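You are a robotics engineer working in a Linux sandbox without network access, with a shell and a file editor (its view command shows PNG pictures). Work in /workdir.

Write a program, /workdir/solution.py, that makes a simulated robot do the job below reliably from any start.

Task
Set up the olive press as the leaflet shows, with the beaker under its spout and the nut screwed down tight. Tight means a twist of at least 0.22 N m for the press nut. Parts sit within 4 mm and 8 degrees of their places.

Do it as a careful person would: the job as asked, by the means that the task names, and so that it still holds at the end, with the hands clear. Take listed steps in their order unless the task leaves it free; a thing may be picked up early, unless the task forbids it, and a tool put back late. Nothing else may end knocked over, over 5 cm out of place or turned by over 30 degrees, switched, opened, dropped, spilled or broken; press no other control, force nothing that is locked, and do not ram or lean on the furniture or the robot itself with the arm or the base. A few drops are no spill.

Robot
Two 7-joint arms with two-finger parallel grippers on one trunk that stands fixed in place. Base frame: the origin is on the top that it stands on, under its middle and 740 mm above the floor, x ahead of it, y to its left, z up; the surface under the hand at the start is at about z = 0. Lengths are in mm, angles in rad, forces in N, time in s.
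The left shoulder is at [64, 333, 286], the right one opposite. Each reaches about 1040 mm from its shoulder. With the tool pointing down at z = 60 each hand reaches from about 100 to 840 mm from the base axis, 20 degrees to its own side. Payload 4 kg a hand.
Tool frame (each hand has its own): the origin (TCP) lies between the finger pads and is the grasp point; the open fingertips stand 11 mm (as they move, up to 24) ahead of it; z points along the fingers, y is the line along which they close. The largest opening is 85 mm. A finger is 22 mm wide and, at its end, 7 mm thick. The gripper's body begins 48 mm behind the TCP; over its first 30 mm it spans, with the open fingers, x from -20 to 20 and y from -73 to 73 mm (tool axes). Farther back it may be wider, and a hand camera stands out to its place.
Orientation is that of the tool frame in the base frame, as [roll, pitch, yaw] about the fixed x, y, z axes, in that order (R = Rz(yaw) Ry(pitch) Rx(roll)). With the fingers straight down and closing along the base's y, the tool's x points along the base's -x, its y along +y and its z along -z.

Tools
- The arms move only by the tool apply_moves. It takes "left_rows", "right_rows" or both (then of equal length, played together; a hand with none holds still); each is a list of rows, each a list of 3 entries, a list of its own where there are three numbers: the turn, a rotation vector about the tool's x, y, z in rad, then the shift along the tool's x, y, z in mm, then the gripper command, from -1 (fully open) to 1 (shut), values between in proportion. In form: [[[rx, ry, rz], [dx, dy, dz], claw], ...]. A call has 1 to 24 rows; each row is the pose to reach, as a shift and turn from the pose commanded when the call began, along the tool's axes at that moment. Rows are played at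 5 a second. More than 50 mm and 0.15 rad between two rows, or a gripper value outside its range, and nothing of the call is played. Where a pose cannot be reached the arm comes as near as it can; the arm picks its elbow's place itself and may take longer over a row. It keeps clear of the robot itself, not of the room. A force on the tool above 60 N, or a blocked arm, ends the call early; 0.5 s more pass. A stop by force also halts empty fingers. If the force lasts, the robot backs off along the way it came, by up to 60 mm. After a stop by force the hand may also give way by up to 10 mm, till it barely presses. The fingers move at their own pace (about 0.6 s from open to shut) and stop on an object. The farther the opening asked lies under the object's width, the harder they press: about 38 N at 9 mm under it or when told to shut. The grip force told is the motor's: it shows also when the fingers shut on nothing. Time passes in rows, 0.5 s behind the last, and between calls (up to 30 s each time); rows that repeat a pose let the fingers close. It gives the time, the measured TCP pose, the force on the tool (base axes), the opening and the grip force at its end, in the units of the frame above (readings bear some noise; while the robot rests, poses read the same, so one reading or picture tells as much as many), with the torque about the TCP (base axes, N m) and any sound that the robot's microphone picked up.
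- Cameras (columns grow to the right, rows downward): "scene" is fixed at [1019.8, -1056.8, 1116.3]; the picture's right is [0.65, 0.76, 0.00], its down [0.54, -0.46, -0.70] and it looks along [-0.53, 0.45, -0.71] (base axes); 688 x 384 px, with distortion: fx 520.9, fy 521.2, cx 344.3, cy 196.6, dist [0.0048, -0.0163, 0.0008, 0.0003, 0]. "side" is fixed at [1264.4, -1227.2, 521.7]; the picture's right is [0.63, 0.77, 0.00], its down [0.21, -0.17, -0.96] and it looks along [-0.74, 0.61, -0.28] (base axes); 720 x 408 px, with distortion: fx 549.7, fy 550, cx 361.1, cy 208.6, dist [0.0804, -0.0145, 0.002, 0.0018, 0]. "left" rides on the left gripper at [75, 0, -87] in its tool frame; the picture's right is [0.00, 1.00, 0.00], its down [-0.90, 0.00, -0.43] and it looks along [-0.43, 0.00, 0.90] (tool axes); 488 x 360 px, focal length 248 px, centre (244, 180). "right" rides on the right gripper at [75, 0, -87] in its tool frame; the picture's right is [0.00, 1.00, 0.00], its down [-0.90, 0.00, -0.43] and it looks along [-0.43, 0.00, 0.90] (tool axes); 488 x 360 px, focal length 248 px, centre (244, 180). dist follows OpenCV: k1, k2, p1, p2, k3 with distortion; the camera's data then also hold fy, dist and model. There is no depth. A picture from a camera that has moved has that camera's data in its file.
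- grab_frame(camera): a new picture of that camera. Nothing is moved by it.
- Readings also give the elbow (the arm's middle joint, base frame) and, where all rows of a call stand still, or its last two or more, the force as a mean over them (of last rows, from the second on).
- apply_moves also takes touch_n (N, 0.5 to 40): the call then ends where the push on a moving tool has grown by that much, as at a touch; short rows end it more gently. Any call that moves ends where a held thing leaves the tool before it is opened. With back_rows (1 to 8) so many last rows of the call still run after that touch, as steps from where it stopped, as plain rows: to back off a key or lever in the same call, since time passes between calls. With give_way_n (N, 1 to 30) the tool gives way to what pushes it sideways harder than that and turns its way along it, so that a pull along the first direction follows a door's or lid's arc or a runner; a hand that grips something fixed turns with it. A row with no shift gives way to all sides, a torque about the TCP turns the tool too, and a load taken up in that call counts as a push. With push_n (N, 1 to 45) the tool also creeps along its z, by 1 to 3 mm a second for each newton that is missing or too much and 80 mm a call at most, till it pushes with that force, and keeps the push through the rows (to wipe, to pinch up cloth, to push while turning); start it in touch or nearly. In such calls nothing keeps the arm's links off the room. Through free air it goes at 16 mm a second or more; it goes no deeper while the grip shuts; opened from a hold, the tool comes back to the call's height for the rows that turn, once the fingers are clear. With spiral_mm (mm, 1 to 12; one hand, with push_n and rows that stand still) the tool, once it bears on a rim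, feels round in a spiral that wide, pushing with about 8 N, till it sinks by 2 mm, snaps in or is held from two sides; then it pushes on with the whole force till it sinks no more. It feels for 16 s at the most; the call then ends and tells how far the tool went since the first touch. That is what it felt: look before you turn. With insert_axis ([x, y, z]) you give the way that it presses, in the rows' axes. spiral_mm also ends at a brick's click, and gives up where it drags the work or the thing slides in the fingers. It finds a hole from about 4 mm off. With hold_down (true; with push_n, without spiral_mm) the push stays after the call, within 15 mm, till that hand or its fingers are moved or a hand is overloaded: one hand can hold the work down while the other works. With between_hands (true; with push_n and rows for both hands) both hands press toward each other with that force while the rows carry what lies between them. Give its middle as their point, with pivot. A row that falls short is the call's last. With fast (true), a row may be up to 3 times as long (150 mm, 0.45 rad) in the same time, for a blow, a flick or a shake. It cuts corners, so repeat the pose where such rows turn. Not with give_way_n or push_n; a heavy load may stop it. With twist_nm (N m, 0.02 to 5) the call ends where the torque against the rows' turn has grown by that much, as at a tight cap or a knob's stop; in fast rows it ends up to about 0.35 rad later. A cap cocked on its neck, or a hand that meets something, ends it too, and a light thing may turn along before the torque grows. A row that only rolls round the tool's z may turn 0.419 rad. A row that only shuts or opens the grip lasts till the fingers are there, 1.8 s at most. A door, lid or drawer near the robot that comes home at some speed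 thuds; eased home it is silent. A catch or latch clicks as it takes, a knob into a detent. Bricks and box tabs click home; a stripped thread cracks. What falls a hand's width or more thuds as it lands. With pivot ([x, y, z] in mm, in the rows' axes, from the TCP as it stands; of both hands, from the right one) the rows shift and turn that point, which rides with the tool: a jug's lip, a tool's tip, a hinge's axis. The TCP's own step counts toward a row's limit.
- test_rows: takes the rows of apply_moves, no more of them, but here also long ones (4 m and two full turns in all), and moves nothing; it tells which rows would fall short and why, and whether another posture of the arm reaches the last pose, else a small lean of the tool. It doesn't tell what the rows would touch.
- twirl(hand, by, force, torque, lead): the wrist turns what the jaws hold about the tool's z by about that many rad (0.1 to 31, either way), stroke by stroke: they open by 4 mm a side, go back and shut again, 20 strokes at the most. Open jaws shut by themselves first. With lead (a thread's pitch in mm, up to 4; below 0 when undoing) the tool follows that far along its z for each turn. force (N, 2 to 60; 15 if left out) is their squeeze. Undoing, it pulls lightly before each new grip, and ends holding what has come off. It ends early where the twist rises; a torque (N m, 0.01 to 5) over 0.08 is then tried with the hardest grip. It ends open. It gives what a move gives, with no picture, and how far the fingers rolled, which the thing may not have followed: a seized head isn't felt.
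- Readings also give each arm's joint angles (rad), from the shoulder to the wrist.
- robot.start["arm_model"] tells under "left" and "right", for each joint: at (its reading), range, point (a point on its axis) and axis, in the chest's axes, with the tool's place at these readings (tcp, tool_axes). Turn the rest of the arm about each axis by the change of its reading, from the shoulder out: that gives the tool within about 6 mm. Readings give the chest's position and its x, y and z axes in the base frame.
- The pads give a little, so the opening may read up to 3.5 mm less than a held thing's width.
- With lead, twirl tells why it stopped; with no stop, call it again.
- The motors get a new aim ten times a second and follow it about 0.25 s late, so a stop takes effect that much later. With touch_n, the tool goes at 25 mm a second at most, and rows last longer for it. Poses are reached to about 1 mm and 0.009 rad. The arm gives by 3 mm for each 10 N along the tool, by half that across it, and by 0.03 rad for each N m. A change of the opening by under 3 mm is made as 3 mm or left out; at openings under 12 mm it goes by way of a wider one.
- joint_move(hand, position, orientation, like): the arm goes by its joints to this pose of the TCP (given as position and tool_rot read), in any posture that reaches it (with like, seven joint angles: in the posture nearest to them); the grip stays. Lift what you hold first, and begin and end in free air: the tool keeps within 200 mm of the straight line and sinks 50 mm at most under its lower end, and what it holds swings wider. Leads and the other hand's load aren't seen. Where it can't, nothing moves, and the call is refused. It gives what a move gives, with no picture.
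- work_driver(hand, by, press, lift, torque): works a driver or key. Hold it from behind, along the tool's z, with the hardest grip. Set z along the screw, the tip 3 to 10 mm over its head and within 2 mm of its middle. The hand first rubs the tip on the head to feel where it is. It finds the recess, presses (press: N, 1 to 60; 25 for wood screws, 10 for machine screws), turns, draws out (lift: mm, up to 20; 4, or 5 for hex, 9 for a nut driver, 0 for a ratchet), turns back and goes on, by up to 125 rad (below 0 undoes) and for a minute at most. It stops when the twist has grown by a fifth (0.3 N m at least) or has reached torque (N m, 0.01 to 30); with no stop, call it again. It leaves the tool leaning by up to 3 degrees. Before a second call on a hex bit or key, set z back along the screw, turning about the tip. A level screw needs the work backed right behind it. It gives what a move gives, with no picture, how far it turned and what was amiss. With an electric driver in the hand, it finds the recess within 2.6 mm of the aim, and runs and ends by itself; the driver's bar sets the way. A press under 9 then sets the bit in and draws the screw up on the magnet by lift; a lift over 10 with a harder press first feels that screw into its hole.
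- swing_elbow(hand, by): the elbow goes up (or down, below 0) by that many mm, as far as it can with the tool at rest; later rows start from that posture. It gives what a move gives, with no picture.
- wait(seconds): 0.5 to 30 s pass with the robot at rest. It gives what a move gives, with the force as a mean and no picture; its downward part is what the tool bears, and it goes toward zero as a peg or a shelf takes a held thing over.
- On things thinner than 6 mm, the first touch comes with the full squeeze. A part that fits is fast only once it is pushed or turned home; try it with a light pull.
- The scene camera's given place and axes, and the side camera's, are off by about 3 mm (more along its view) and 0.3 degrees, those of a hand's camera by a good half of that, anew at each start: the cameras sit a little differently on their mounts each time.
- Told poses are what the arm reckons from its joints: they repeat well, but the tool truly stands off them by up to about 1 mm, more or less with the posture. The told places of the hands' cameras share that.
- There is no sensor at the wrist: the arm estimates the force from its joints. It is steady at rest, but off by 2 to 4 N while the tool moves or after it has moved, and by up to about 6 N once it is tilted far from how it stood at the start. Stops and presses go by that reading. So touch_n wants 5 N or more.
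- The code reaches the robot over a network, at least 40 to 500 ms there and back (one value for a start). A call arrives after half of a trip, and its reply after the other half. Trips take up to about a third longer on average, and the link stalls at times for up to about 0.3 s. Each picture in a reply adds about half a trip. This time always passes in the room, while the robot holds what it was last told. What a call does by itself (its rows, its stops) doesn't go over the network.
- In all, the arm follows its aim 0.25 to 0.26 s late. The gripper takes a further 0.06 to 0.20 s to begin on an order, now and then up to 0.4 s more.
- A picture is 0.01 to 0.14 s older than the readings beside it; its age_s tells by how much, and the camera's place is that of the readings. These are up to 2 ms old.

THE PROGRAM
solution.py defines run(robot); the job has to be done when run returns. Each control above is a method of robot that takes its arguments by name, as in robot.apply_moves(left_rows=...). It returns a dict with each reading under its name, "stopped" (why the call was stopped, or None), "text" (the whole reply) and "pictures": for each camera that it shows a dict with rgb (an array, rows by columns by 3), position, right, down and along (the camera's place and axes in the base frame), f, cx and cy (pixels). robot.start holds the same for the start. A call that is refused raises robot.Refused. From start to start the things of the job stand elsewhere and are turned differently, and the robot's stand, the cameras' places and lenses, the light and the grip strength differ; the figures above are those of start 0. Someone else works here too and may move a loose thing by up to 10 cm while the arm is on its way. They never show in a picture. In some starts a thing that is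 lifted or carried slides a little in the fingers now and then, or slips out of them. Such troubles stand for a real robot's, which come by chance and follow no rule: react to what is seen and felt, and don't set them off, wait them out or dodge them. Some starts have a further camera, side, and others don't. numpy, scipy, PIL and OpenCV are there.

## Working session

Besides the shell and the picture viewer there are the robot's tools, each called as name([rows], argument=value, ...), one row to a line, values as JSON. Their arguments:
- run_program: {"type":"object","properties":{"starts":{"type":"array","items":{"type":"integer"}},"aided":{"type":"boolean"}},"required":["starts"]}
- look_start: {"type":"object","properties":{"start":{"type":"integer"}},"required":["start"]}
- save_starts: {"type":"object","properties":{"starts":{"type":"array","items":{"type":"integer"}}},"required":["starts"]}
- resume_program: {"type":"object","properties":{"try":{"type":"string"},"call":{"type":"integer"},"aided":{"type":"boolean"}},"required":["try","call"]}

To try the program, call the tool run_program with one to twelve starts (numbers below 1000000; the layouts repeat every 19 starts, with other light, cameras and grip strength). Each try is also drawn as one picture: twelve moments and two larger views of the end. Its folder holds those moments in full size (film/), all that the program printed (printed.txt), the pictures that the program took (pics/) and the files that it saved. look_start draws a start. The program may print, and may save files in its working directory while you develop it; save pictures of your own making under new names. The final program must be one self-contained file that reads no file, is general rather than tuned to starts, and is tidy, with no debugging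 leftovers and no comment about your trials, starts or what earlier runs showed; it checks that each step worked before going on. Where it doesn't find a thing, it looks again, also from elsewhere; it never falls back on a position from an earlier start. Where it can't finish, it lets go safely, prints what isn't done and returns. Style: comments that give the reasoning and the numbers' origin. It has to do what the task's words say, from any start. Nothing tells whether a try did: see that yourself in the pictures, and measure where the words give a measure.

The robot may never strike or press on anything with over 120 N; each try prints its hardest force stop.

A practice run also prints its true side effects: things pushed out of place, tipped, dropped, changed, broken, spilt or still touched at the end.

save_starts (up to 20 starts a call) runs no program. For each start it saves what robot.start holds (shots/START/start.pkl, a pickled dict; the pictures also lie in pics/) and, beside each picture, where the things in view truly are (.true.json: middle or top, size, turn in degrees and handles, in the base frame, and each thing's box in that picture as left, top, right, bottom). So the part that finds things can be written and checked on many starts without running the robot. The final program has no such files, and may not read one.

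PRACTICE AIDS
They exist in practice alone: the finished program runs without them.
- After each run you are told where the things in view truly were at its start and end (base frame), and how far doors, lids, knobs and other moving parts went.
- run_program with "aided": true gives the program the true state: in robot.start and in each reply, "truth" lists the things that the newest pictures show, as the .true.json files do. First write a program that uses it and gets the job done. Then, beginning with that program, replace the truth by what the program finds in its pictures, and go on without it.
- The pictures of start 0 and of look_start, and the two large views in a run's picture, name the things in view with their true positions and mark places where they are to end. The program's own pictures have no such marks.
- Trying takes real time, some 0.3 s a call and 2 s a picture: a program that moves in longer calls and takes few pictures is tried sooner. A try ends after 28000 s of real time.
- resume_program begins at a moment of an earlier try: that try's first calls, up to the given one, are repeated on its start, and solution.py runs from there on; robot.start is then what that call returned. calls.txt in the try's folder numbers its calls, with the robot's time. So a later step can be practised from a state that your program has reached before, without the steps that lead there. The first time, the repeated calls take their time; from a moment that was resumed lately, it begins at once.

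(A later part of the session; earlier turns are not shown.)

```bash
cd /workdir; wc -l src/*.py; cat src/a_geom.py src/c_arm.py
```

```text
  317 src/a_geom.py
  292 src/b_vision.py
  184 src/c_arm.py
  181 src/d_scene.py
  142 src/e_grasp.py
  548 src/f_job.py
 1664 total
"""Sets up the olive press as its leaflet shows.

The parts are found with the hand cameras: a plan view of each is matched against the picture, and
its edges are then fitted in 3D. Every part is looked at again before it is picked, measured in the
fingers before it is set down, and measured once more where it lies. Grasps, and the arm that makes
them, are chosen by the room that the hand has at both ends of the carry.

Lengths are in mm, forces in N, angles in degrees unless they come from or go to the robot.
A pose is a 4 x 4 matrix in the base frame.
"""
import itertools
from collections import Counter
from contextlib import suppress
from dataclasses import dataclass
from functools import cache, cached_property

import cv2
import numpy as np
from numpy.linalg import inv, norm
from scipy.spatial import KDTree
from scipy.spatial.distance import cdist
from scipy.spatial.transform import Rotation


# ------------------------------------------------------------------------------------------ poses

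def shift(x=0.0, y=0.0, z=0.0):
    pose = np.eye(4)
    pose[:3, 3] = x, y, z
    return pose


def screw(motion):
    """The pose for a shift (mm) and a rotation vector (rad), given as six numbers."""
    pose = shift(*motion[:3])
    pose[:3, :3] = Rotation.from_rotvec(motion[3:]).as_matrix()
    return pose


def unscrew(pose):
    return np.r_[pose[:3, 3], Rotation.from_matrix(pose[:3, :3]).as_rotvec()]


def turn(axis, degrees):
    return screw(np.r_[0, 0, 0, np.eye(3)['xyz'.index(axis)] * np.radians(degrees)])


def moved(pose, points):
    return points @ pose[:3, :3].T + pose[:3, 3]


def wrap(degrees):
    return (degrees + 180) % 360 - 180


def bearing(vector):
    return np.degrees(np.arctan2(vector[1], vector[0]))


def apart(a, b):
    """Distance and angle between two poses."""
    motion = unscrew(inv(a) @ b)
    return norm(motion[:3]), np.degrees(norm(motion[3:]))


def tilt(pose):
    return np.degrees(np.arccos(np.clip(pose[2, 2], -1, 1)))


def pointing_down(heading, lean=0.0):
    """The tool with its camera side toward heading. A lean above 0 raises the camera side."""
    return turn('z', heading) @ turn('x', 180) @ turn('y', lean)


FROM_ABOVE = turn('x', 180) @ shift(z=-1e4)     # into the frame of an eye far above


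# ----------------------------------------------------------------------------------------- shapes

def prism(corners, bottom, top, pose=np.eye(4), hub=None):
    """Corners run anticlockwise and are all in sight of hub. Returns points and triangles."""
    corners = np.array(corners, float)
    hub = corners.mean(0) if hub is None else hub
    n = len(corners)
    points = np.vstack([np.c_[corners, np.full(n, bottom)], np.c_[corners, np.full(n, top)],
                        [[*hub, bottom], [*hub, top]]])
    i = np.arange(n)
    j, low = (i + 1) % n, np.full(n, 2 * n)
    faces = [(i, j, j + n), (i, j + n, i + n), (j, i, low), (i + n, j + n, low + 1)]
    return moved(pose, points), np.vstack([np.column_stack(face) for face in faces])


def box(x0, x1, y0, y1, z0, z1, pose=np.eye(4)):
    return prism([(x0, y0), (x1, y0), (x1, y1), (x0, y1)], z0, z1, pose)


def lathe(profile, sides=48, pose=np.eye(4)):
    """Turns an anticlockwise profile of (radius, z) about z. Returns points and triangles."""
    radius, z = np.array(profile, float).T
    radius = np.maximum(radius, 1e-3) * (1 + (np.pi / sides) ** 2 / 3)  # keeps the mean radius
    angle = np.arange(sides) * 2 * np.pi / sides
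    points = np.stack([np.outer(radius, np.cos(angle)), np.outer(radius, np.sin(angle)),
                       np.outer(z, np.ones(sides))], -1).reshape(-1, 3)
    ring, i = np.mgrid[:len(z), :sides].reshape(2, -1)
    a, b, j = ring * sides, (ring + 1) % len(z) * sides, (i + 1) % sides
    return moved(pose, points), np.vstack([np.c_[a + i, a + j, b + j], np.c_[a + i, b + j, b + i]])


def tube(inner, outer, bottom, top, sides=32, pose=np.eye(4)):
    return lathe([(inner, bottom), (outer, bottom), (outer, top), (inner, top)], sides, pose)


def merged(solids):
    starts = np.cumsum([0] + [len(points) for points, _ in solids])
    return (np.vstack([points for points, _ in solids]),
            np.vstack([faces + start for (_, faces), start in zip(solids, starts)]))


class Mesh:
    """Closed solids, with their edges for matching and points on their skin for keeping clear."""

    def __init__(self, solids):
        self.points, self.faces = merged(solids)
        self.middle = (self.points.min(0) + self.points.max(0)) / 2
        self.radius = norm(self.points - self.middle, axis=1).max()
        a, b, c = self.points[self.faces].transpose(1, 0, 2)
        cross = np.cross(b - a, c - a)
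        self.areas = norm(cross, axis=1) / 2
        self.normals = cross / (2 * self.areas[:, None] + 1e-12)
        # Each edge of a closed solid belongs to two triangles, which sorting puts side by side.
        ends = np.sort(self.faces[:, [0, 1, 1, 2, 2, 0]].reshape(-1, 2), axis=1)
        order = np.lexsort(ends.T)
        self.edges, self.sides = ends[order[::2]], order.reshape(-1, 2) // 3
        self.sharp = np.einsum('ij,ij->i', *self.normals[self.sides.T]) < 0.75  # bends by over 40

    @cached_property
    def skin(self):
        """Things come closest at their edges, so those get a point every 1.5 mm, faces far fewer."""
        rim, _ = along(self.points[self.edges[self.sharp]], 1.5)
        random = np.random.default_rng(0)
        chosen = random.choice(len(self.faces), int(self.areas.sum() / 30), p=self.areas / self.areas.sum())
        mix = random.dirichlet([1, 1, 1], len(chosen))
        return np.vstack([rim, np.einsum('ij,ijk->ik', mix, self.points[self.faces[chosen]])])

    @cached_property
    def plan(self):
        """Points on the edges that show from straight above, and their directions."""
        points, directions = along(self.contour(FROM_ABOVE), 2.0)
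        shown = ~hidden(points, self.front(FROM_ABOVE)) & (abs(directions[:, 2]) < 0.9)
        return moved(inv(FROM_ABOVE), points[shown]), directions[shown] @ FROM_ABOVE[:3, :3]

    def foot(self, pose):
        """The height of its lowest point."""
        return moved(pose, self.points)[:, 2].min()

    def facing(self, pose):
        """Which triangles face an eye at the origin when the mesh stands at pose."""
        return np.einsum('ij,ij->i', self.normals, self.points[self.faces[:, 0]] - inv(pose)[:3, 3]) < 0

    def front(self, pose):
        return moved(pose, self.points)[self.faces[self.facing(pose)]]

    def contour(self, pose):
        """The lines of its silhouette and of the sharp edges that face that eye."""
        one, other = self.facing(pose)[self.sides.T]
        return moved(pose, self.points)[self.edges[(one != other) | one & self.sharp]]


def hidden(points, triangles):
    """Which points lie behind any of the triangles, for an eye at the origin that these face."""
    a, b, c = triangles.transpose(1, 0, 2)
    normal = np.cross(b - a, c - a)
    behind = points @ normal.T < np.einsum('ij,ij->i', normal, a) - 0.15 * norm(normal, axis=1)
    for start, end in ((a, b), (b, c), (c, a)):
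        behind &= points @ np.cross(start, end).T <= 0
    return behind.any(1)


def along(lines, spacing, lengths=None):
    """Evenly spaced points on lines (n x 2 x 3), and the direction of the line at each."""
    spans = lines[:, 1] - lines[:, 0]
    lengths = norm(spans, axis=1) if lengths is None else lengths
    ends = np.cumsum(lengths)
    marks = np.arange(spacing / 2, lengths.sum(), spacing)
    line = np.minimum(np.searchsorted(ends, marks), len(lines) - 1)
    points = lines[line, 1] - spans[line] * ((ends[line] - marks) / lengths[line])[:, None]
    return points, spans[line] / norm(spans[line], axis=1, keepdims=True)


# The sizes below were measured in close pictures of the parts. Each part has its origin on its
# underside: halves on the axis of the whole, with their body toward +x, others in their middle.

TABLE = (-40.0, 530.0, -1000.0, 350.0)    # x and y of the table's top, as far as parts are sought
BOARD_TOP, TRAY_FLOOR, SPINDLE_TOP = 15.3, 75.4, 216.5
BEAKER_RING = 128.4         # from the spindle to the middle of the ring under the spout
STAVE = 19.4                # degrees from one stave of the basket to the next
LUG = (12.0, 82.5, 68.0)    # the mouth of a basket half's lug
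STAPLE_DEPTH = 26.0         # how far a staple's legs go into the lugs, or into the sockets of its rest


def press_solids():
    """The origin is on the table under the spindle, with x toward the spout."""
    tray = [(0, 70), (92, 70), (92, 83), (89, 83), (89, TRAY_FLOOR), (0, TRAY_FLOOR)]
    spindle = [(0, TRAY_FLOOR), (6.8, TRAY_FLOOR), (6.8, 211), (5.1, SPINDLE_TOP), (0, SPINDLE_TOP)]
    return ([box(-100, 185, -105, 105, 0, BOARD_TOP), lathe(tray, 64), lathe(spindle, 16),
             tube(29, 33, BOARD_TOP, BOARD_TOP + 0.1, pose=shift(BEAKER_RING)),
             box(91, 113.5, -10.5, 10.5, 68, 77)]
            + [box(74.5, 80.5, -6, 6, TRAY_FLOOR, 82, turn('z', a)) for a in (0, 55, 125, 180, 235, 305)]
            + [box(-2, 2, y - 5, y + 5, TRAY_FLOOR, 82) for y in (-68, 68)])


def mat_solids():
    """A ring of 21 to 57 mm radius and 23 mm height, its edges rounded by 3 mm."""
    corners = [(54, 3, -90), (54, 20, 0), (24, 20, 90), (24, 3, 180)]
    return [lathe([(r + 3 * np.cos(a), z + 3 * np.sin(a)) for r, z, start in corners
                   for a in np.radians(start + np.arange(0, 91, 30))], 36)]


def basket_solids():
    staves = [prism([(64, -9.7), (71.5, -11), (71.5, 11), (64, 9.7)], 0, 80, turn('z', STAVE * i))
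              for i in range(-4, 5)]
    return staves + [tube(4.8, 7.2, 40, LUG[2], 16, shift(LUG[0], y)) for y in (-LUG[1], LUG[1])]


def staple_solids():
    """Its head measures 34 x 8 x 18, but the rounded edges show a little inside that."""
    leg = [(0, 0), (0.8, 0), (2, 2.5), (2, 28.3), (0, 28.3)]
    return [lathe(leg, 12, shift(x)) for x in (-LUG[0], LUG[0])] + [box(-16.7, 16.7, -3.7, 3.7, 28.3, 45.7)]


def rest_solids():
    return [box(-26, 26, -50, 50, 0, 11)] + [tube(4.5, 8.8, 11, 40, 16, shift(x, y))
                                             for x in (-12, 12) for y in (-28, 28)]


def plate_solids():
    rim = [(61 * np.cos(a), 61 * np.sin(a)) for a in np.radians(np.linspace(-88.4, 88.4, 25))]
    notch = [(1.7, 9.4), (7, 9.4), (10, 4), (10, -4), (7, -9.4), (1.7, -9.4)]
    return [prism(rim + notch, 0, 12, hub=(14, 0)), box(25, 49, -3.6, 3.6, 12, 32)]


def nut_solids():
    ball = [(8 * np.cos(a), 58.5 + 8 * np.sin(a)) for a in np.radians(np.linspace(-55, 90, 7))]
    return [tube(7.4, 17, 0, 22)] + [lathe([(0, 16), (4.5, 16)] + ball, 12, shift(z=13) @ turn('y', a))
                                     for a in (-90, 90)]


SHEET = turn('z', 90) @ turn('x', 60)   # the leaflet leans back by 30 degrees; x is across, y up it


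def leaflet_solids():
    """The origin is the middle of its foot. Its twelve frames and its plan count as edges too."""
    frames = [(103 * i, 103 * i + 103, 90 * j + 7, 90 * j + 97) for i in range(-2, 2) for j in range(3)]
    return ([box(-214, 214, 0, 312, -2, 0, SHEET), box(128, 179, 14, 83, 0.1, 0.2, SHEET)]
            + [box(*frame, 0, 0.1, SHEET) for frame in frames])


def hand_boxes(opening):
    """The hand as boxes (x0, x1, y0, y1, z0, z1) in the tool frame, for the side y > 0."""
    # The fingers swing on links of 57.5 mm, so their tips go from 11 to 24 mm ahead as they shut.
    tip = tip_ahead(opening)
    face = opening / 2
    return np.array([
        (-11, 11, face, face + 7.5, tip - 40, tip),                 # pad
        (-7.5, 7.5, face, face + 13, tip - 40, tip - 8),            # rib behind the pad
        (-19.5, 19.5, face, face + 15, -48, tip - 39),              # knuckle
        (-13.5, 13.5, face, face + 32, -48, tip - 40),              # outer link, in three steps
        (-13.5, 13.5, 0, min(face + 48, 73), -64, -48),
        (-13.5, 13.5, 0, 64 + opening / 9, -100, -64),
        (-20, 20, 0, max(face + 15, 42), -78, -48),                 # palm
        (-32, 32, 0, 42, -105, -78),
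        (-46, 46, 0, 46, -340, -105),                               # wrist
        (-56, -33, 0, 17, -122, -84),                               # plug
        (30, 98, 0, 16, -130, -84),                                 # camera on its bracket
        (35, 83, 0, 46, -170, -140)])                               # the wrist's own camera


def tip_ahead(opening):
    return np.sqrt(57.5 ** 2 - (opening / 2 - 5.65) ** 2) - 33


def hand_solids(boxes):
    return [box(x0, x1, *sorted((side * y0, side * y1)), z0, z1)
            for x0, x1, y0, y1, z0, z1 in boxes for side in (-1, 1)]


@dataclass(eq=False)
class Kind:
    name: str
    mesh: Mesh
    period: float   # it looks the same again after this turn; 0 if it is round
    colour: object  # a hue in degrees as Picture.likeness reckons it, 'dark' or 'grey'
    spots: list     # points on top of it that show this colour
    doubles: tuple = ()     # turns after which most of its edges match again
    rolls: tuple = (0,)     # turns about its x that leave it as it was


def around(radius, z):
    return [(radius, 0, z), (0, radius, z), (-radius, 0, z), (0, -radius, z)]


PRESS = Kind('press', Mesh(press_solids()), 360, 8, around(45, TRAY_FLOOR))
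LEAFLET = Kind('leaflet', Mesh(leaflet_solids()), 360, 42,
               moved(SHEET, np.array([(137, 26, 0), (170, 26, 0), (45, 26, 0), (84, 41, 0)])))
REST = Kind('staple rest', Mesh(rest_solids()), 180, 45, [(21, 0, 11), (-21, 0, 11), (0, 45, 11), (0, -45, 11)])
BEAKER = Kind('beaker', Mesh([lathe([(0, 0), (23, 0), (26, 3), (28, 46), (25, 46), (24, 4), (0, 4)])]),
              0, 'grey', around(26.5, 46))
MAT = Kind('mat', Mesh(mat_solids()), 0, 71, around(39, 23), rolls=(0, 180))
BASKET = Kind('basket half', Mesh(basket_solids()), 360, 52, [(68, 0, 80), (36, 57, 80), (36, -57, 80)], (-STAVE, STAVE))
STAPLE = Kind('staple', Mesh(staple_solids()), 180, 'grey', [(0, 0, 46), (10, 0, 46), (-10, 0, 46)])
PLATE = Kind('half plate', Mesh(plate_solids()), 360, 42, [(16, 0, 12), (15, 42, 12), (15, -42, 12)])
BLOCK = Kind('block', Mesh([box(-42, 42, -12, 12, 0, 24)]), 180, 60, [(0, 0, 24), (34, 0, 24), (-34, 0, 24)],
             rolls=(0, 90, 180, 270))
DISC = Kind('thrust disc', Mesh([lathe([(8, 0), (38, 0), (38, 6), (16, 6), (16, 18), (8, 18)])]),
            0, 8, around(29, 6))
NUT = Kind('nut', Mesh(nut_solids()), 180, 'dark', [(0, 12, 22), (0, -12, 22), (58, 0, 19), (-58, 0, 19)])

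# ------------------------------------------------------------------------------------------- arms

WIDEST = 85.3
CAMERA = np.array([75.0, 0.0, -87.0])                   # in the tool frame
SIGHT = np.array([-0.174, 0.0, 0.985])                  # to the middle of what the fingers leave free
UPPER_ARM, FOREARM, HAND = 421.0, 314.0, 310.0          # between the joints of arm_model
LOWEST = 100.0      # an empty hand travels no lower: the tallest loose part stands 80 mm high
RECLINE = 27.0      # an upper arm that leans back no farther keeps its elbow some 50 mm off the wall
TOUCH = 9.0         # the force estimate wanders by up to 6 N while the arm moves


class Setback(Exception):
    """A step did not go as planned."""


def viewing(point, distance, attitude):
    """The tool pose with that attitude from which the camera has point in free sight."""
    return shift(*(point - moved(attitude, CAMERA + distance * SIGHT))) @ attitude


def between(start, end, part):
    return start @ screw(unscrew(inv(start) @ end) * part)


class Arm:
    def __init__(self, robot, name):
        self.robot, self.name = robot, name
        model = robot.start['arm_model'][name]
        self.shoulder = np.add(robot.start['chest position'], [*model['point'][0][:2], 0])
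        # The two arms are mirror images, so their last joints count in opposite senses.
        self.sense = -np.sign(np.dot(model['axis'][6], model['tool_axes'][2]))
        self.offset = np.eye(4)     # brings this arm's readings in line with the other's
        self.mount = MOUNT
        self.claw = -1.0
        self.read(robot.start)

    def read(self, reply):
        told = shift(*reply[self.name + '_position'])
        told[:3, :3] = Rotation.from_euler('xyz', reply[self.name + '_tool_rot']).as_matrix()
        self.pose = self.offset @ told
        self.opening = reply[self.name + '_gripper_width']
        self.force = np.array(reply[self.name + '_wrist_force'])
        self.joints = np.array(reply[self.name + '_joint angles'])
        self.stopped = reply.get('stopped')

    def frame(self, pose):
        """With the elbow up: the span from shoulder to wrist, its direction, and that of the forearm."""
        reach = moved(pose, np.array([0, 0, -HAND])) - self.shoulder
        span, ahead = norm(reach), reach / norm(reach)
        up = np.array([0, 0, 1]) - ahead * ahead[2]
        cos = np.clip((span ** 2 + FOREARM ** 2 - UPPER_ARM ** 2) / (2 * span * FOREARM), -1, 1)
        return span, ahead, cos * ahead - np.sqrt(1 - cos ** 2) * up / norm(up)

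    def posture(self, pose):
        """That span, the wrist's bend and its roll, and how far the upper arm leans forward."""
        span, ahead, forearm = self.frame(pose)
        upper, forearm = span * ahead - FOREARM * forearm, forearm @ pose[:3, :3]
        slant = bearing([upper[2], upper[:2] @ ahead[:2] / norm(ahead[:2])])
        return span, np.degrees(np.arccos(np.clip(forearm[2], -1, 1))), bearing(forearm), slant

    def ease(self, pose):
        """How far the pose is from the joints' ends, a straight wrist and the wall, in about degrees."""
        span, bend, roll, slant = self.posture(pose)
        return min((span - 250) / 3, (722 - span) / 3, bend - 16, 114 - bend, 168 - abs(roll),
                   2 * (RECLINE + slant))

    def rows(self, poses):
        rows, last = [], np.zeros(3)
        for pose in poses:
            motion = unscrew(inv(self.pose) @ pose)
            short_way = motion[3:]
            long_way = short_way * (1 - 2 * np.pi / max(norm(short_way), 1e-9))
            last = min(short_way, long_way, key=lambda way: norm(way - last))
            rows.append([last.tolist(), motion[:3].tolist(), self.claw])
        return {self.name + '_rows': rows}

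    def can_follow(self, *legs):
        """Asks the robot, which knows where it would meet itself, but not the wall. It takes 24 rows."""
        if min(self.posture(pose)[3] for pose in sum(legs, [])) < min(-RECLINE, self.posture(self.pose)[3] - 1):
            return False
        poses = [leg[i] for leg in legs
                 for i in np.unique(np.linspace(0, len(leg) - 1, 24 // len(legs)).round().astype(int))]
        try:
            return 'fall short' not in self.robot.test_rows(**self.rows(poses))['text']
        except self.robot.Refused:
            return False

    def move(self, poses, pace=45.0, **guard):
        """Goes through the poses at pace mm a row. Tells whether it got there without a stop."""
        steps = []
        for start, end in zip([self.pose] + poses, poses):
            distance, angle = apart(start, end)
            count = int(max(distance / pace, angle / min(8, pace / 4))) + 1
            steps += [between(start, end, (i + 1) / count) for i in range(count)]
        for first in range(0, len(steps), 24):
            self.read(self.robot.apply_moves(**self.rows(steps[first:first + 24]), **guard))
            if self.stopped or apart(self.pose, steps[:first + 24][-1])[0] > 15:
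                return False
        return True

    def go(self, poses, pace=45.0, **guard):
        """A move that has to arrive."""
        if not self.move(poses, pace, **guard) or apart(self.pose, poses[-1])[0] > 10:
            raise Setback(f'the {self.name} arm did not arrive ({self.stopped})')

    def travel(self, poses, pace=45.0):
        """A long move through free air.

        Left alone, the elbow would wander toward the wall behind, and an upright upper arm would
        spin until the first joint is at its end. Both show as a twist of the third joint.
        """
        for first in range(0, len(poses), 5):
            self.go(poses[first:first + 5], pace)
            if abs(self.joints[2]) > (0.5 if self.joints[1] > -0.4 else 0.25):
                self.untwist()

    def untwist(self):
        """Brings the elbow straight above the line from shoulder to wrist, with the tool in its place."""
        _, ahead, forearm = self.frame(self.pose)
        _, bend, roll, slant = self.posture(self.pose)
        hinge, wrist = np.cross([0, 0, 1], ahead), np.cross(forearm, self.pose[:3, 2])
        twist = bearing([hinge @ wrist, np.cross(hinge, wrist) @ forearm])
        like = np.radians([self.sense * bearing(ahead), slant, 0,
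                           np.degrees(self.joints[3]), -self.sense * twist, bend, self.sense * np.clip(self.nearest(roll), -170, 170)])
        told = inv(self.offset) @ self.pose
        with suppress(self.robot.Refused):      # then the twist is what keeps the arm off the robot
            self.read(self.robot.joint_move(hand=self.name, position=told[:3, 3].tolist(), like=like.tolist(),
                                            orientation=Rotation.from_matrix(told[:3, :3]).as_euler('xyz').tolist()))

    def nearest(self, roll):
        """That roll of the wrist, give or take the full turn that brings it next to the present one."""
        told = self.sense * np.degrees(self.joints[6])
        return told + wrap(roll - told)

    def grip(self, opening):
        self.claw = float(np.clip(1 - 2 * opening / WIDEST, -1, 1))
        self.read(self.robot.apply_moves(**self.rows([self.pose])))

    def picture(self):
        self.read(self.robot.wait(seconds=0.5))     # the arm settles by up to 1.4 mm after a move
        shot = self.robot.grab_frame(camera=self.name)['pictures'][self.name]
        return Picture(shot, self.pose, self.mount, self.opening)

    def route(self, start, end, body, obstacles, lowest):
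        """Poses from start straight up, round the arm's own base and straight down to end.

        body holds points of the hand and its load in the tool frame. They keep above lowest and pass
        over the obstacles by 20 mm, but go no higher than needed.
        """
        a, b = start[:3, 3] - self.shoulder, end[:3, 3] - self.shoulder
        swing = wrap(bearing(b) - bearing(a))
        # The last joint cannot go all the way round: turn the way that keeps it within its range.
        roll = self.posture(start)[2]
        roll = self.nearest(roll) if start is self.pose else roll
        expected = swing + self.posture(end)[2] - roll
        spin = expected + wrap(bearing(end[:, 1]) - bearing(start[:, 1]) - expected)
        tip = unscrew(inv(turn('z', spin) @ start) @ end) * [0, 0, 0, 1, 1, 1]
        parts = np.linspace(0, 1, int(max(norm(b - a) / 40, abs(spin) / 8, np.degrees(norm(tip)) / 8)) + 2)
        tall = obstacles[obstacles[:, 2] > lowest - 20]

        def arc(bulge):
            poses, lifts = [], []
            for part in parts:
                radius = np.interp(part, [0, 1], [norm(a[:2]), norm(b[:2])]) + bulge * np.sin(np.pi * part)
                pose = turn('z', spin * part) @ start @ screw(tip * part)
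                pose[:3, 3] = self.shoulder + moved(turn('z', bearing(a) + swing * part),
                                                    np.array([radius, 0, a[2] + (b[2] - a[2]) * part]))
                points = moved(pose, body)
                under = np.where(cdist(points[:, :2], tall[:, :2]) < 25, tall[:, 2] + 20, 0)
                lifts.append(max(0, (under.max(1, initial=lowest) - points[:, 2]).max()))
                poses.append(pose)
            heights = np.array([pose[2, 3] for pose in poses]) + lifts
            # One rise and one descent, each a pose early, as the arm cuts corners.
            heights = np.minimum(np.maximum.accumulate(heights), np.maximum.accumulate(heights[::-1])[::-1])
            heights = np.max([heights, np.r_[heights[1:], 0], np.r_[0, heights[:-1]]], axis=0)
            return [shift(z=z - pose[2, 3]) @ pose for pose, z in zip(poses, heights)]

        # A leaning hand that turns near the base or at full stretch needs a wider or closer arc.
        arcs = [arc(0)]
        if min(map(self.ease, arcs[0][1:-1]), default=0) < 0:
            arcs += [arc(bulge) for bulge in (70, 140, -70, -140)]
        return max(arcs, key=lambda poses: min(map(self.ease, poses[1:-1]), default=0)) + [end]
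```

```bash
cd /workdir; cat src/b_vision.py
```

```text
# --------------------------------------------------------------------------------------- pictures

# Where a hand camera is meant to sit in the tool frame: it looks 25.5 degrees toward the fingers.
MOUNT = shift(75, 0, -87) @ turn('y', -25.5) @ turn('z', 90)
# How far it may sit off that: across and along its view (mm), then about these axes (rad).
MOUNT_SPREAD = np.array([1, 1, 2.5, 0.002, 0.002, 0.002])
# Edges of the open hand that stand out against any background, in the tool frame, for y > 0.
FINGER_LINES = np.array([
    [(12.38, 43.37, 5.10), (11.93, 49.73, 5.75)], [(7.41, 41.47, 7.57), (-5.92, 41.59, 7.55)],
    [(-7.43, 41.29, 5.59), (-7.19, 40.95, -25.31)], [(9.84, 53.59, -3.28), (9.99, 53.68, -22.85)],
    [(10.07, 59.18, -34.31), (10.68, 64.58, -36.94)], [(12.91, 7.52, -50.58), (13.07, 14.34, -50.65)],
    [(14.74, 49.76, -31.12), (15.09, 51.38, -32.63)]])
DIRECTIONS = 12     # edges are sorted into so many bearings


class Picture:
    def __init__(self, shot, tool, mount, opening):
        self.tool, self.eye = tool, tool @ mount
        self.rgb, self.focus = shot['rgb'], shot['f']
        self.middle = np.array([shot['cx'], shot['cy']]) - 0.5
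        self.size = np.array(self.rgb.shape[1::-1])
        # The square root evens out the contrast of edges in light and in shade.
        self.image = cv2.GaussianBlur(16 * np.sqrt(self.rgb.astype(np.float32)), (0, 0), 0.6)
        self.hand = Mesh(hand_solids(hand_boxes(opening)[:8] + [-1, 1, -0.3, 1, -1, 1])).front(inv(mount))

    def project(self, points):
        """The pixels of points given in the camera's frame."""
        return points[..., :2] / np.maximum(points[..., 2:], 1e-3) * self.focus + self.middle

    def shows(self, points, screens):
        """Which of the points lie in the picture and behind none of the triangles (camera's frame)."""
        pixels = self.project(points)
        shown = ((pixels > 3) & (pixels < self.size - 4)).all(1)
        if shown.any():
            corners = self.project(screens)
            near = (corners.max(1) > pixels[shown].min(0)) & (corners.min(1) < pixels[shown].max(0))
            shown[shown] = ~hidden(points[shown], screens[near.all(1)])
        return shown

    def mask(self, triangles):
        """The pixels that the triangles cover (camera's frame)."""
        mask = np.zeros(self.size[::-1], np.uint8)
        for corners in self.project(triangles[(triangles[..., 2] > 5).all(1)]):
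            cv2.fillConvexPoly(mask, corners.round().astype(np.int32), 1)
        return mask

    def outline(self, mesh, pose, screens):
        """Points on those edges of mesh that should show, and their directions (camera's frame)."""
        lines = mesh.contour(pose)
        lines = lines[(lines[..., 2] > 20).all(1)]
        lengths = norm(np.diff(self.project(lines), axis=1)[:, 0], axis=1)
        points, directions = along(lines, max(2.5, lengths.sum() / 1500), lengths)
        shown = self.shows(points, np.vstack([mesh.front(pose), self.hand, *screens]))
        return points[shown], directions[shown]

    def normals(self, points, directions):
        way = self.project(points + 0.01 * directions) - self.project(points)
        return way[:, ::-1] * [1, -1] / (norm(way, axis=1, keepdims=True) + 1e-12)

    def contrast(self, pixels, normals, offsets):
        """The change of colour across an edge, at half-pixel offsets along each normal."""
        offsets = np.r_[offsets[0] - 0.5, offsets, offsets[-1] + 0.5]
        colours = 0
        for aside in (-1, 0, 1):
            where = (pixels + aside * normals[:, ::-1] * [-1, 1])[:, None] + normals[:, None] * offsets[:, None]
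            colours += cv2.remap(self.image, where.astype(np.float32), None, cv2.INTER_CUBIC,
                                 borderMode=cv2.BORDER_REPLICATE) / 3
        return norm(colours[:, 2:] - colours[:, :-2], axis=2)

    def likeness(self, colour):
        """For each pixel, from 0 to 1, how well it has that colour."""
        hue, chroma, brightness = self.colours
        if colour == 'dark':
            return np.interp(brightness, [0.5, 0.8], [1, 0])
        if colour == 'grey':
            warmth = chroma * np.cos(np.radians(hue - 45))      # beside a tan table, grey looks blue
            return np.interp(warmth, [0.05, 0.1], [1, 0]) * np.interp(brightness, [0.25, 0.4], [0, 1])
        # Glare takes away chroma, and it moves a red far more than a brown or a yellow.
        slack = 25 if colour < 20 else 9
        return np.interp(abs(hue - colour), [slack, slack + 12], [1, 0]) * np.interp(chroma, [0.03, 0.06], [0, 1])

    @cached_property
    def colours(self):
        """Hue, chroma and brightness, with the grey of the table taken for white."""
        rgb = cv2.GaussianBlur(self.rgb.astype(np.float32), (0, 0), 0.8) + 1
        greyish = (rgb.max(2) > 50) & (rgb.min(2) > 0.7 * rgb.max(2))
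        rgb /= np.median(rgb[greyish], axis=0) if greyish.any() else 128
        warm, yellow = (-np.diff(rgb, axis=2) / rgb.sum(2, keepdims=True)).transpose(2, 0, 1)
        return np.degrees(np.arctan2(yellow, warm)), np.hypot(warm, yellow), rgb.max(2)

    @cached_property
    def edges(self):
        """For each pixel, how surely an edge runs through it, and its bearing if it is a level one."""
        dx, dy = (cv2.Sobel(self.image, cv2.CV_32F, *order) / 8 for order in ((1, 0), (0, 1)))
        xx, xy, yy = (dx * dx).sum(2), (dx * dy).sum(2), (dy * dy).sum(2)
        strength = np.sqrt(xx + yy)
        sure = strength / (strength + 6) * (strength > 0.7 * cv2.dilate(strength, np.ones((3, 3))))
        # The edge and the eye span a plane, which holds just one level direction.
        angle = np.arctan2(2 * xy, xx - yy) / 2
        u, v = (np.mgrid[:self.size[1], :self.size[0]][::-1] - self.middle[:, None, None]) / self.focus
        plane = np.dstack([np.cos(angle), np.sin(angle), -u * np.cos(angle) - v * np.sin(angle)])
        return sure, bearing((plane @ self.eye[:3, :3].T).transpose(2, 0, 1)) + 90

    def ridges(self, mm, wanted=1):
        """For each bearing, how surely one of the wanted edges lies within mm of a pixel."""
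        sure, level = self.edges[0] * wanted, self.edges[1]
        radius = max(1, round(mm * self.focus / self.eye[2, 3]))
        disc = cv2.getStructuringElement(cv2.MORPH_ELLIPSE, (2 * radius + 1,) * 2)
        return np.array([cv2.GaussianBlur(cv2.dilate(sure * (abs(wrap(2 * (level - b))) < 40), disc), (0, 0), 0.35 * mm)
                         for b in np.arange(DIRECTIONS) * 180 / DIRECTIONS])

    def pixels(self, places, offsets):
        """Rows and columns of each place plus each offset. Those outside the picture fall on its rim."""
        places, offsets = moved(inv(self.eye), places).T, (offsets @ self.eye[:3, :3]).T
        x, y, z = places.astype(np.float32)[:, :, None] + offsets.astype(np.float32)[:, None]
        scale = self.focus / np.maximum(z, 1)
        return tuple(np.clip((side * scale + float(middle + 0.5)).astype(np.int32), 0, size - 1)
                     for side, middle, size in zip((y, x), self.middle[::-1], self.size[::-1]))

    def guesses(self, kind, count):
        """The likeliest poses of kind standing on the table, found on a grid of 3 mm."""
        anchor = np.array(kind.spots[0], float)
        points, directions = kind.mesh.plan
        near = np.flatnonzero(norm((points - anchor)[:, :2], axis=1) < 150)
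        near = near[np.linspace(0, len(near) - 1, 60).astype(int)]
        points, bearings = points[near] - anchor, bearing(directions[near].T)
        paint = np.pad(self.likeness(kind.colour)[1:-1, 1:-1], 1)
        grid = np.mgrid[TABLE[0]:TABLE[1]:3, TABLE[2]:TABLE[3]:3, :1].reshape(3, -1).T + [0, 0, anchor[2]]
        grid = grid[paint[self.pixels(grid, np.zeros((1, 3)))][:, 0] > 0.3]
        found, ridges = [], self.ridges(2)
        for yaw in np.arange(0, max(kind.period, 1), min(4, 300 / norm(points, axis=1).max())):    # steps of 5 mm at most
            spin = turn('z', yaw)
            hues = paint[self.pixels(grid, moved(spin, kind.spots - anchor))].mean(1)
            places, hues = grid[hues > 0.45], hues[hues > 0.45]
            bins = np.round((bearings + yaw) * DIRECTIONS / 180).astype(int) % DIRECTIONS
            # A fifth of the points weeds out most places before all of them are tried.
            for some, keep in ((slice(0, None, 5), 300), (slice(None), 20 if kind.period else 300)):
                rows, columns = self.pixels(places, moved(spin, points[some]))
                scores = ridges[bins[some], rows, columns].mean(1) * (1 + hues)
                best = np.argsort(-scores)[:keep]
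                places, hues = places[best], hues[best]
            found += [(score, place, yaw) for score, place in zip(scores[best], places - moved(spin, anchor))]
        found.sort(key=lambda entry: -entry[0])
        poses = []
        for score, place, yaw in found:
            if len(poses) == count or score < 0.5:
                break
            if all(norm(place - pose[:3, 3]) > 20 for pose in poses):
                poses.append(shift(*place) @ turn('z', yaw))
        return poses


def cube(steps):
    return np.mgrid[-steps:steps + 1, -steps:steps + 1, -steps:steps + 1].reshape(3, -1).T


def tumble(mesh, spot, views):
    """The best scores and poses for mesh lying any way up near spot. Each view is (picture, wanted edges).

    Random attitudes are each tried on a grid of places, and the best breed more on ever finer grids.
    """
    random, mm = np.random.default_rng(0), mesh.radius / 8

    def best(attitude, places):
        lines = moved(inv(FROM_ABOVE), mesh.contour(FROM_ABOVE @ attitude @ shift(*-mesh.middle)))
        lengths = norm((lines[:, 1] - lines[:, 0])[:, :2], axis=1)
        points, directions = along(lines, lengths.sum() / 36, lengths)
        places[:, 2] = np.maximum(places[:, 2], -lines[..., 2].min())       # it cannot lie in the table
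        for some, keep in ((slice(0, None, 4), 40), (slice(None), 1)):
            scores = 0
            for (picture, _), ridge in zip(views, ridges):
                bearings = bearing(np.cross(spot - picture.eye[:3, 3], directions[some]).T) + 90
                bins = np.round(bearings * DIRECTIONS / 180).astype(int) % DIRECTIONS
                scores += ridge[(bins, *picture.pixels(places, points[some]))].mean(1) / len(views)
            places = places[np.argsort(-scores)[:keep]]
        return scores.max() * lengths.sum() ** 0.3, attitude, places[0]     # a short outline is met by chance

    tries = [(screw(np.r_[0, 0, 0, way]), spot + mm * (1.2 * cube(4) + [0, 0, 2]))
             for way in Rotation.random(1200, random).as_rotvec()]
    for keep, offspring, degrees in (60, 10, 9), (25, 16, 5), (8, 20, 2.5), (5, 0, 0):
        ridges, kept = [picture.ridges(max(mm, 1.5), wanted) for picture, wanted in views], []
        for entry in sorted(itertools.starmap(best, tries), key=lambda entry: -entry[0]):
            if len(kept) < keep and all(apart(entry[1], other[1])[1] > 18 for other in kept):
                kept.append(entry)
        mm *= 0.6
        tries = [(screw(np.r_[0, 0, 0, random.normal(0, np.radians(degrees), 3) * (i > 0)]) @ attitude, place + mm * cube(2))
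                 for _, attitude, place in kept for i in range(offspring)]
    return [(score, shift(*place) @ attitude @ shift(*-mesh.middle)) for score, attitude, place in kept]


def fit(views, spread):
    """Finds the change of some numbers that lays model edges on the edges in pictures.

    Each view is (picture, place, marks): place(change) is a pose in the camera's frame, and
    marks(pose) gives the edge points and directions to look for. spread tells how far each number
    may be off. Returns the change, and the share of points that met an edge.
    """
    random = np.random.default_rng(0)
    change, spread = np.zeros(len(spread)), np.array(spread, float)
    for reach in (None, 2.5, 1.5, 1.5):
        seen = []
        for picture, place, marks in views:
            pose = place(change * spread)
            points, directions = marks(pose)
            pixels, normals = picture.project(points), picture.normals(points, directions)
            nudged = [moved(place((change + step) * spread) @ inv(pose), points) for step in 1e-3 * np.eye(len(spread))]
            seen.append((picture, pixels, normals, 1e3 * ((picture.project(np.array(nudged)) - pixels) * normals).sum(2).T))
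        slopes = np.vstack([entry[3] for entry in seen])
        if len(slopes) < 12:
            return change * spread, 0.0
        span = reach or np.clip(np.ceil(2.5 * norm(slopes, axis=1).max()), 3, 60)
        offsets = np.arange(-span - 0.5, span + 0.6, 0.5)
        contrast = np.vstack([picture.contrast(pixels, normals, offsets) for picture, pixels, normals, _ in seen if len(pixels)])
        before, here, after = contrast[:, :-2], contrast[:, 1:-1], contrast[:, 2:]
        peaks = here * ((here >= before) & (here > after) & (here > 4))     # 4 is above the grain
        offsets, each = offsets[1:-1], np.arange(len(slopes))
        if reach is None:
            # First a random search that narrows step by step, so as not to cling to a wrong edge.
            sure = (peaks / (peaks + 10)).astype(np.float32)
            for width in (1, 0.6, 0.35, 0.2, 0.1):
                blur = max(1.5, width * span / 4)
                tent = np.max([np.roll(sure, k, 1) * (1 - abs(k) / 2 / blur) for k in range(-int(2 * blur), int(2 * blur) + 1)], axis=0)
                tries = change + width * np.vstack([0 * change, random.normal(size=(1200, len(spread)))])
                cells = np.clip(2 * (tries @ slopes.T + span) + 0.5, 0, len(offsets) - 1).astype(int)
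                change = tries[np.argmax(tent[each, cells].mean(1) - 0.004 * (tries ** 2).sum(1))]
            continue
        # Then least squares on the nearest edges, placed between pixels by a parabola.
        best = np.argmax(np.sqrt(peaks) * np.exp(-(offsets / reach) ** 2), axis=1)
        met = peaks[each, best] > 0
        low, top, high = before[each, best], here[each, best], after[each, best]
        miss = offsets[best] + met * (low - high) / (4 * np.minimum(low - 2 * top + high, -1e-6))
        step = np.zeros(len(spread))
        for _ in range(3):
            # Neighbouring points err alike, so each counts as good to a pixel only.
            weighted = slopes.T * (met / (1 + ((miss - slopes @ step) / (0.3 * reach)) ** 2))
            step = np.linalg.solve(weighted @ slopes + np.eye(len(spread)), weighted @ miss - change)
        change = change + step
    return change * spread, np.mean(met & (abs(miss - slopes @ step) < 1))


def match(mesh, pose, pictures, spread, others=(), pivot=None):
    """Fits mesh near pose. spread counts along and about the axes of pivot, in mm and degrees.

    others are (mesh, pose) of things that may hide it. Returns the pose and the share met.
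    """
    pivot = pose if pivot is None else pivot

    def place(change):
        return pivot @ screw(change) @ inv(pivot) @ pose

    def view(picture):
        eye = inv(picture.eye)
        screens = [other.front(eye @ where) for other, where in others]
        return picture, lambda change: eye @ place(change), lambda at: picture.outline(mesh, at, screens)

    change, share = fit([view(picture) for picture in pictures], np.r_[spread[:3], np.radians(spread[3:])])
    return place(change), share


def track(mesh, pose, pictures, spreads, others, pivot=None):
    """Fits mesh with a narrow spread, then with a wide one, which counts only if it meets clearly more edges."""
    narrow, wide = spreads
    near = match(mesh, pose, pictures, narrow, others, pivot)
    far = near[0], 0
    for spread in wide, wide, wide, narrow:
        far = max(far, match(mesh, far[0], pictures, spread, others, pivot), key=lambda result: result[1])
    return far if far[1] > near[1] + 0.06 else near


def calibrate(pictures, press=None):
    """Where a camera truly sits on its hand, from its open fingers and from views of the press.

    Returns the mount, the pose of the press as this arm reckons it, and the share of edges met.
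    """
    points, directions = along(np.vstack([FINGER_LINES, FINGER_LINES * [1, -1, 1]]), 1.0)

    def mount(change):
        return MOUNT @ screw(change[:6])

    def view(picture):
        return (picture, lambda change: inv(picture.tool @ mount(change)) @ press @ screw(change[6:]),
                lambda at: picture.outline(PRESS.mesh, at, []))

    views = [(picture, lambda change: inv(mount(change)), lambda at: (moved(at, points), directions @ at[:3, :3].T))
             for picture in pictures]
    if press is None:
        change, share = fit(views, MOUNT_SPREAD)
        return mount(change), None, share
    change, share = fit(views + [view(picture) for picture in pictures], np.r_[MOUNT_SPREAD, 2, 2, 1, 0.002, 0.002, 0.02])
    return mount(change), press @ screw(change[6:]), share
```

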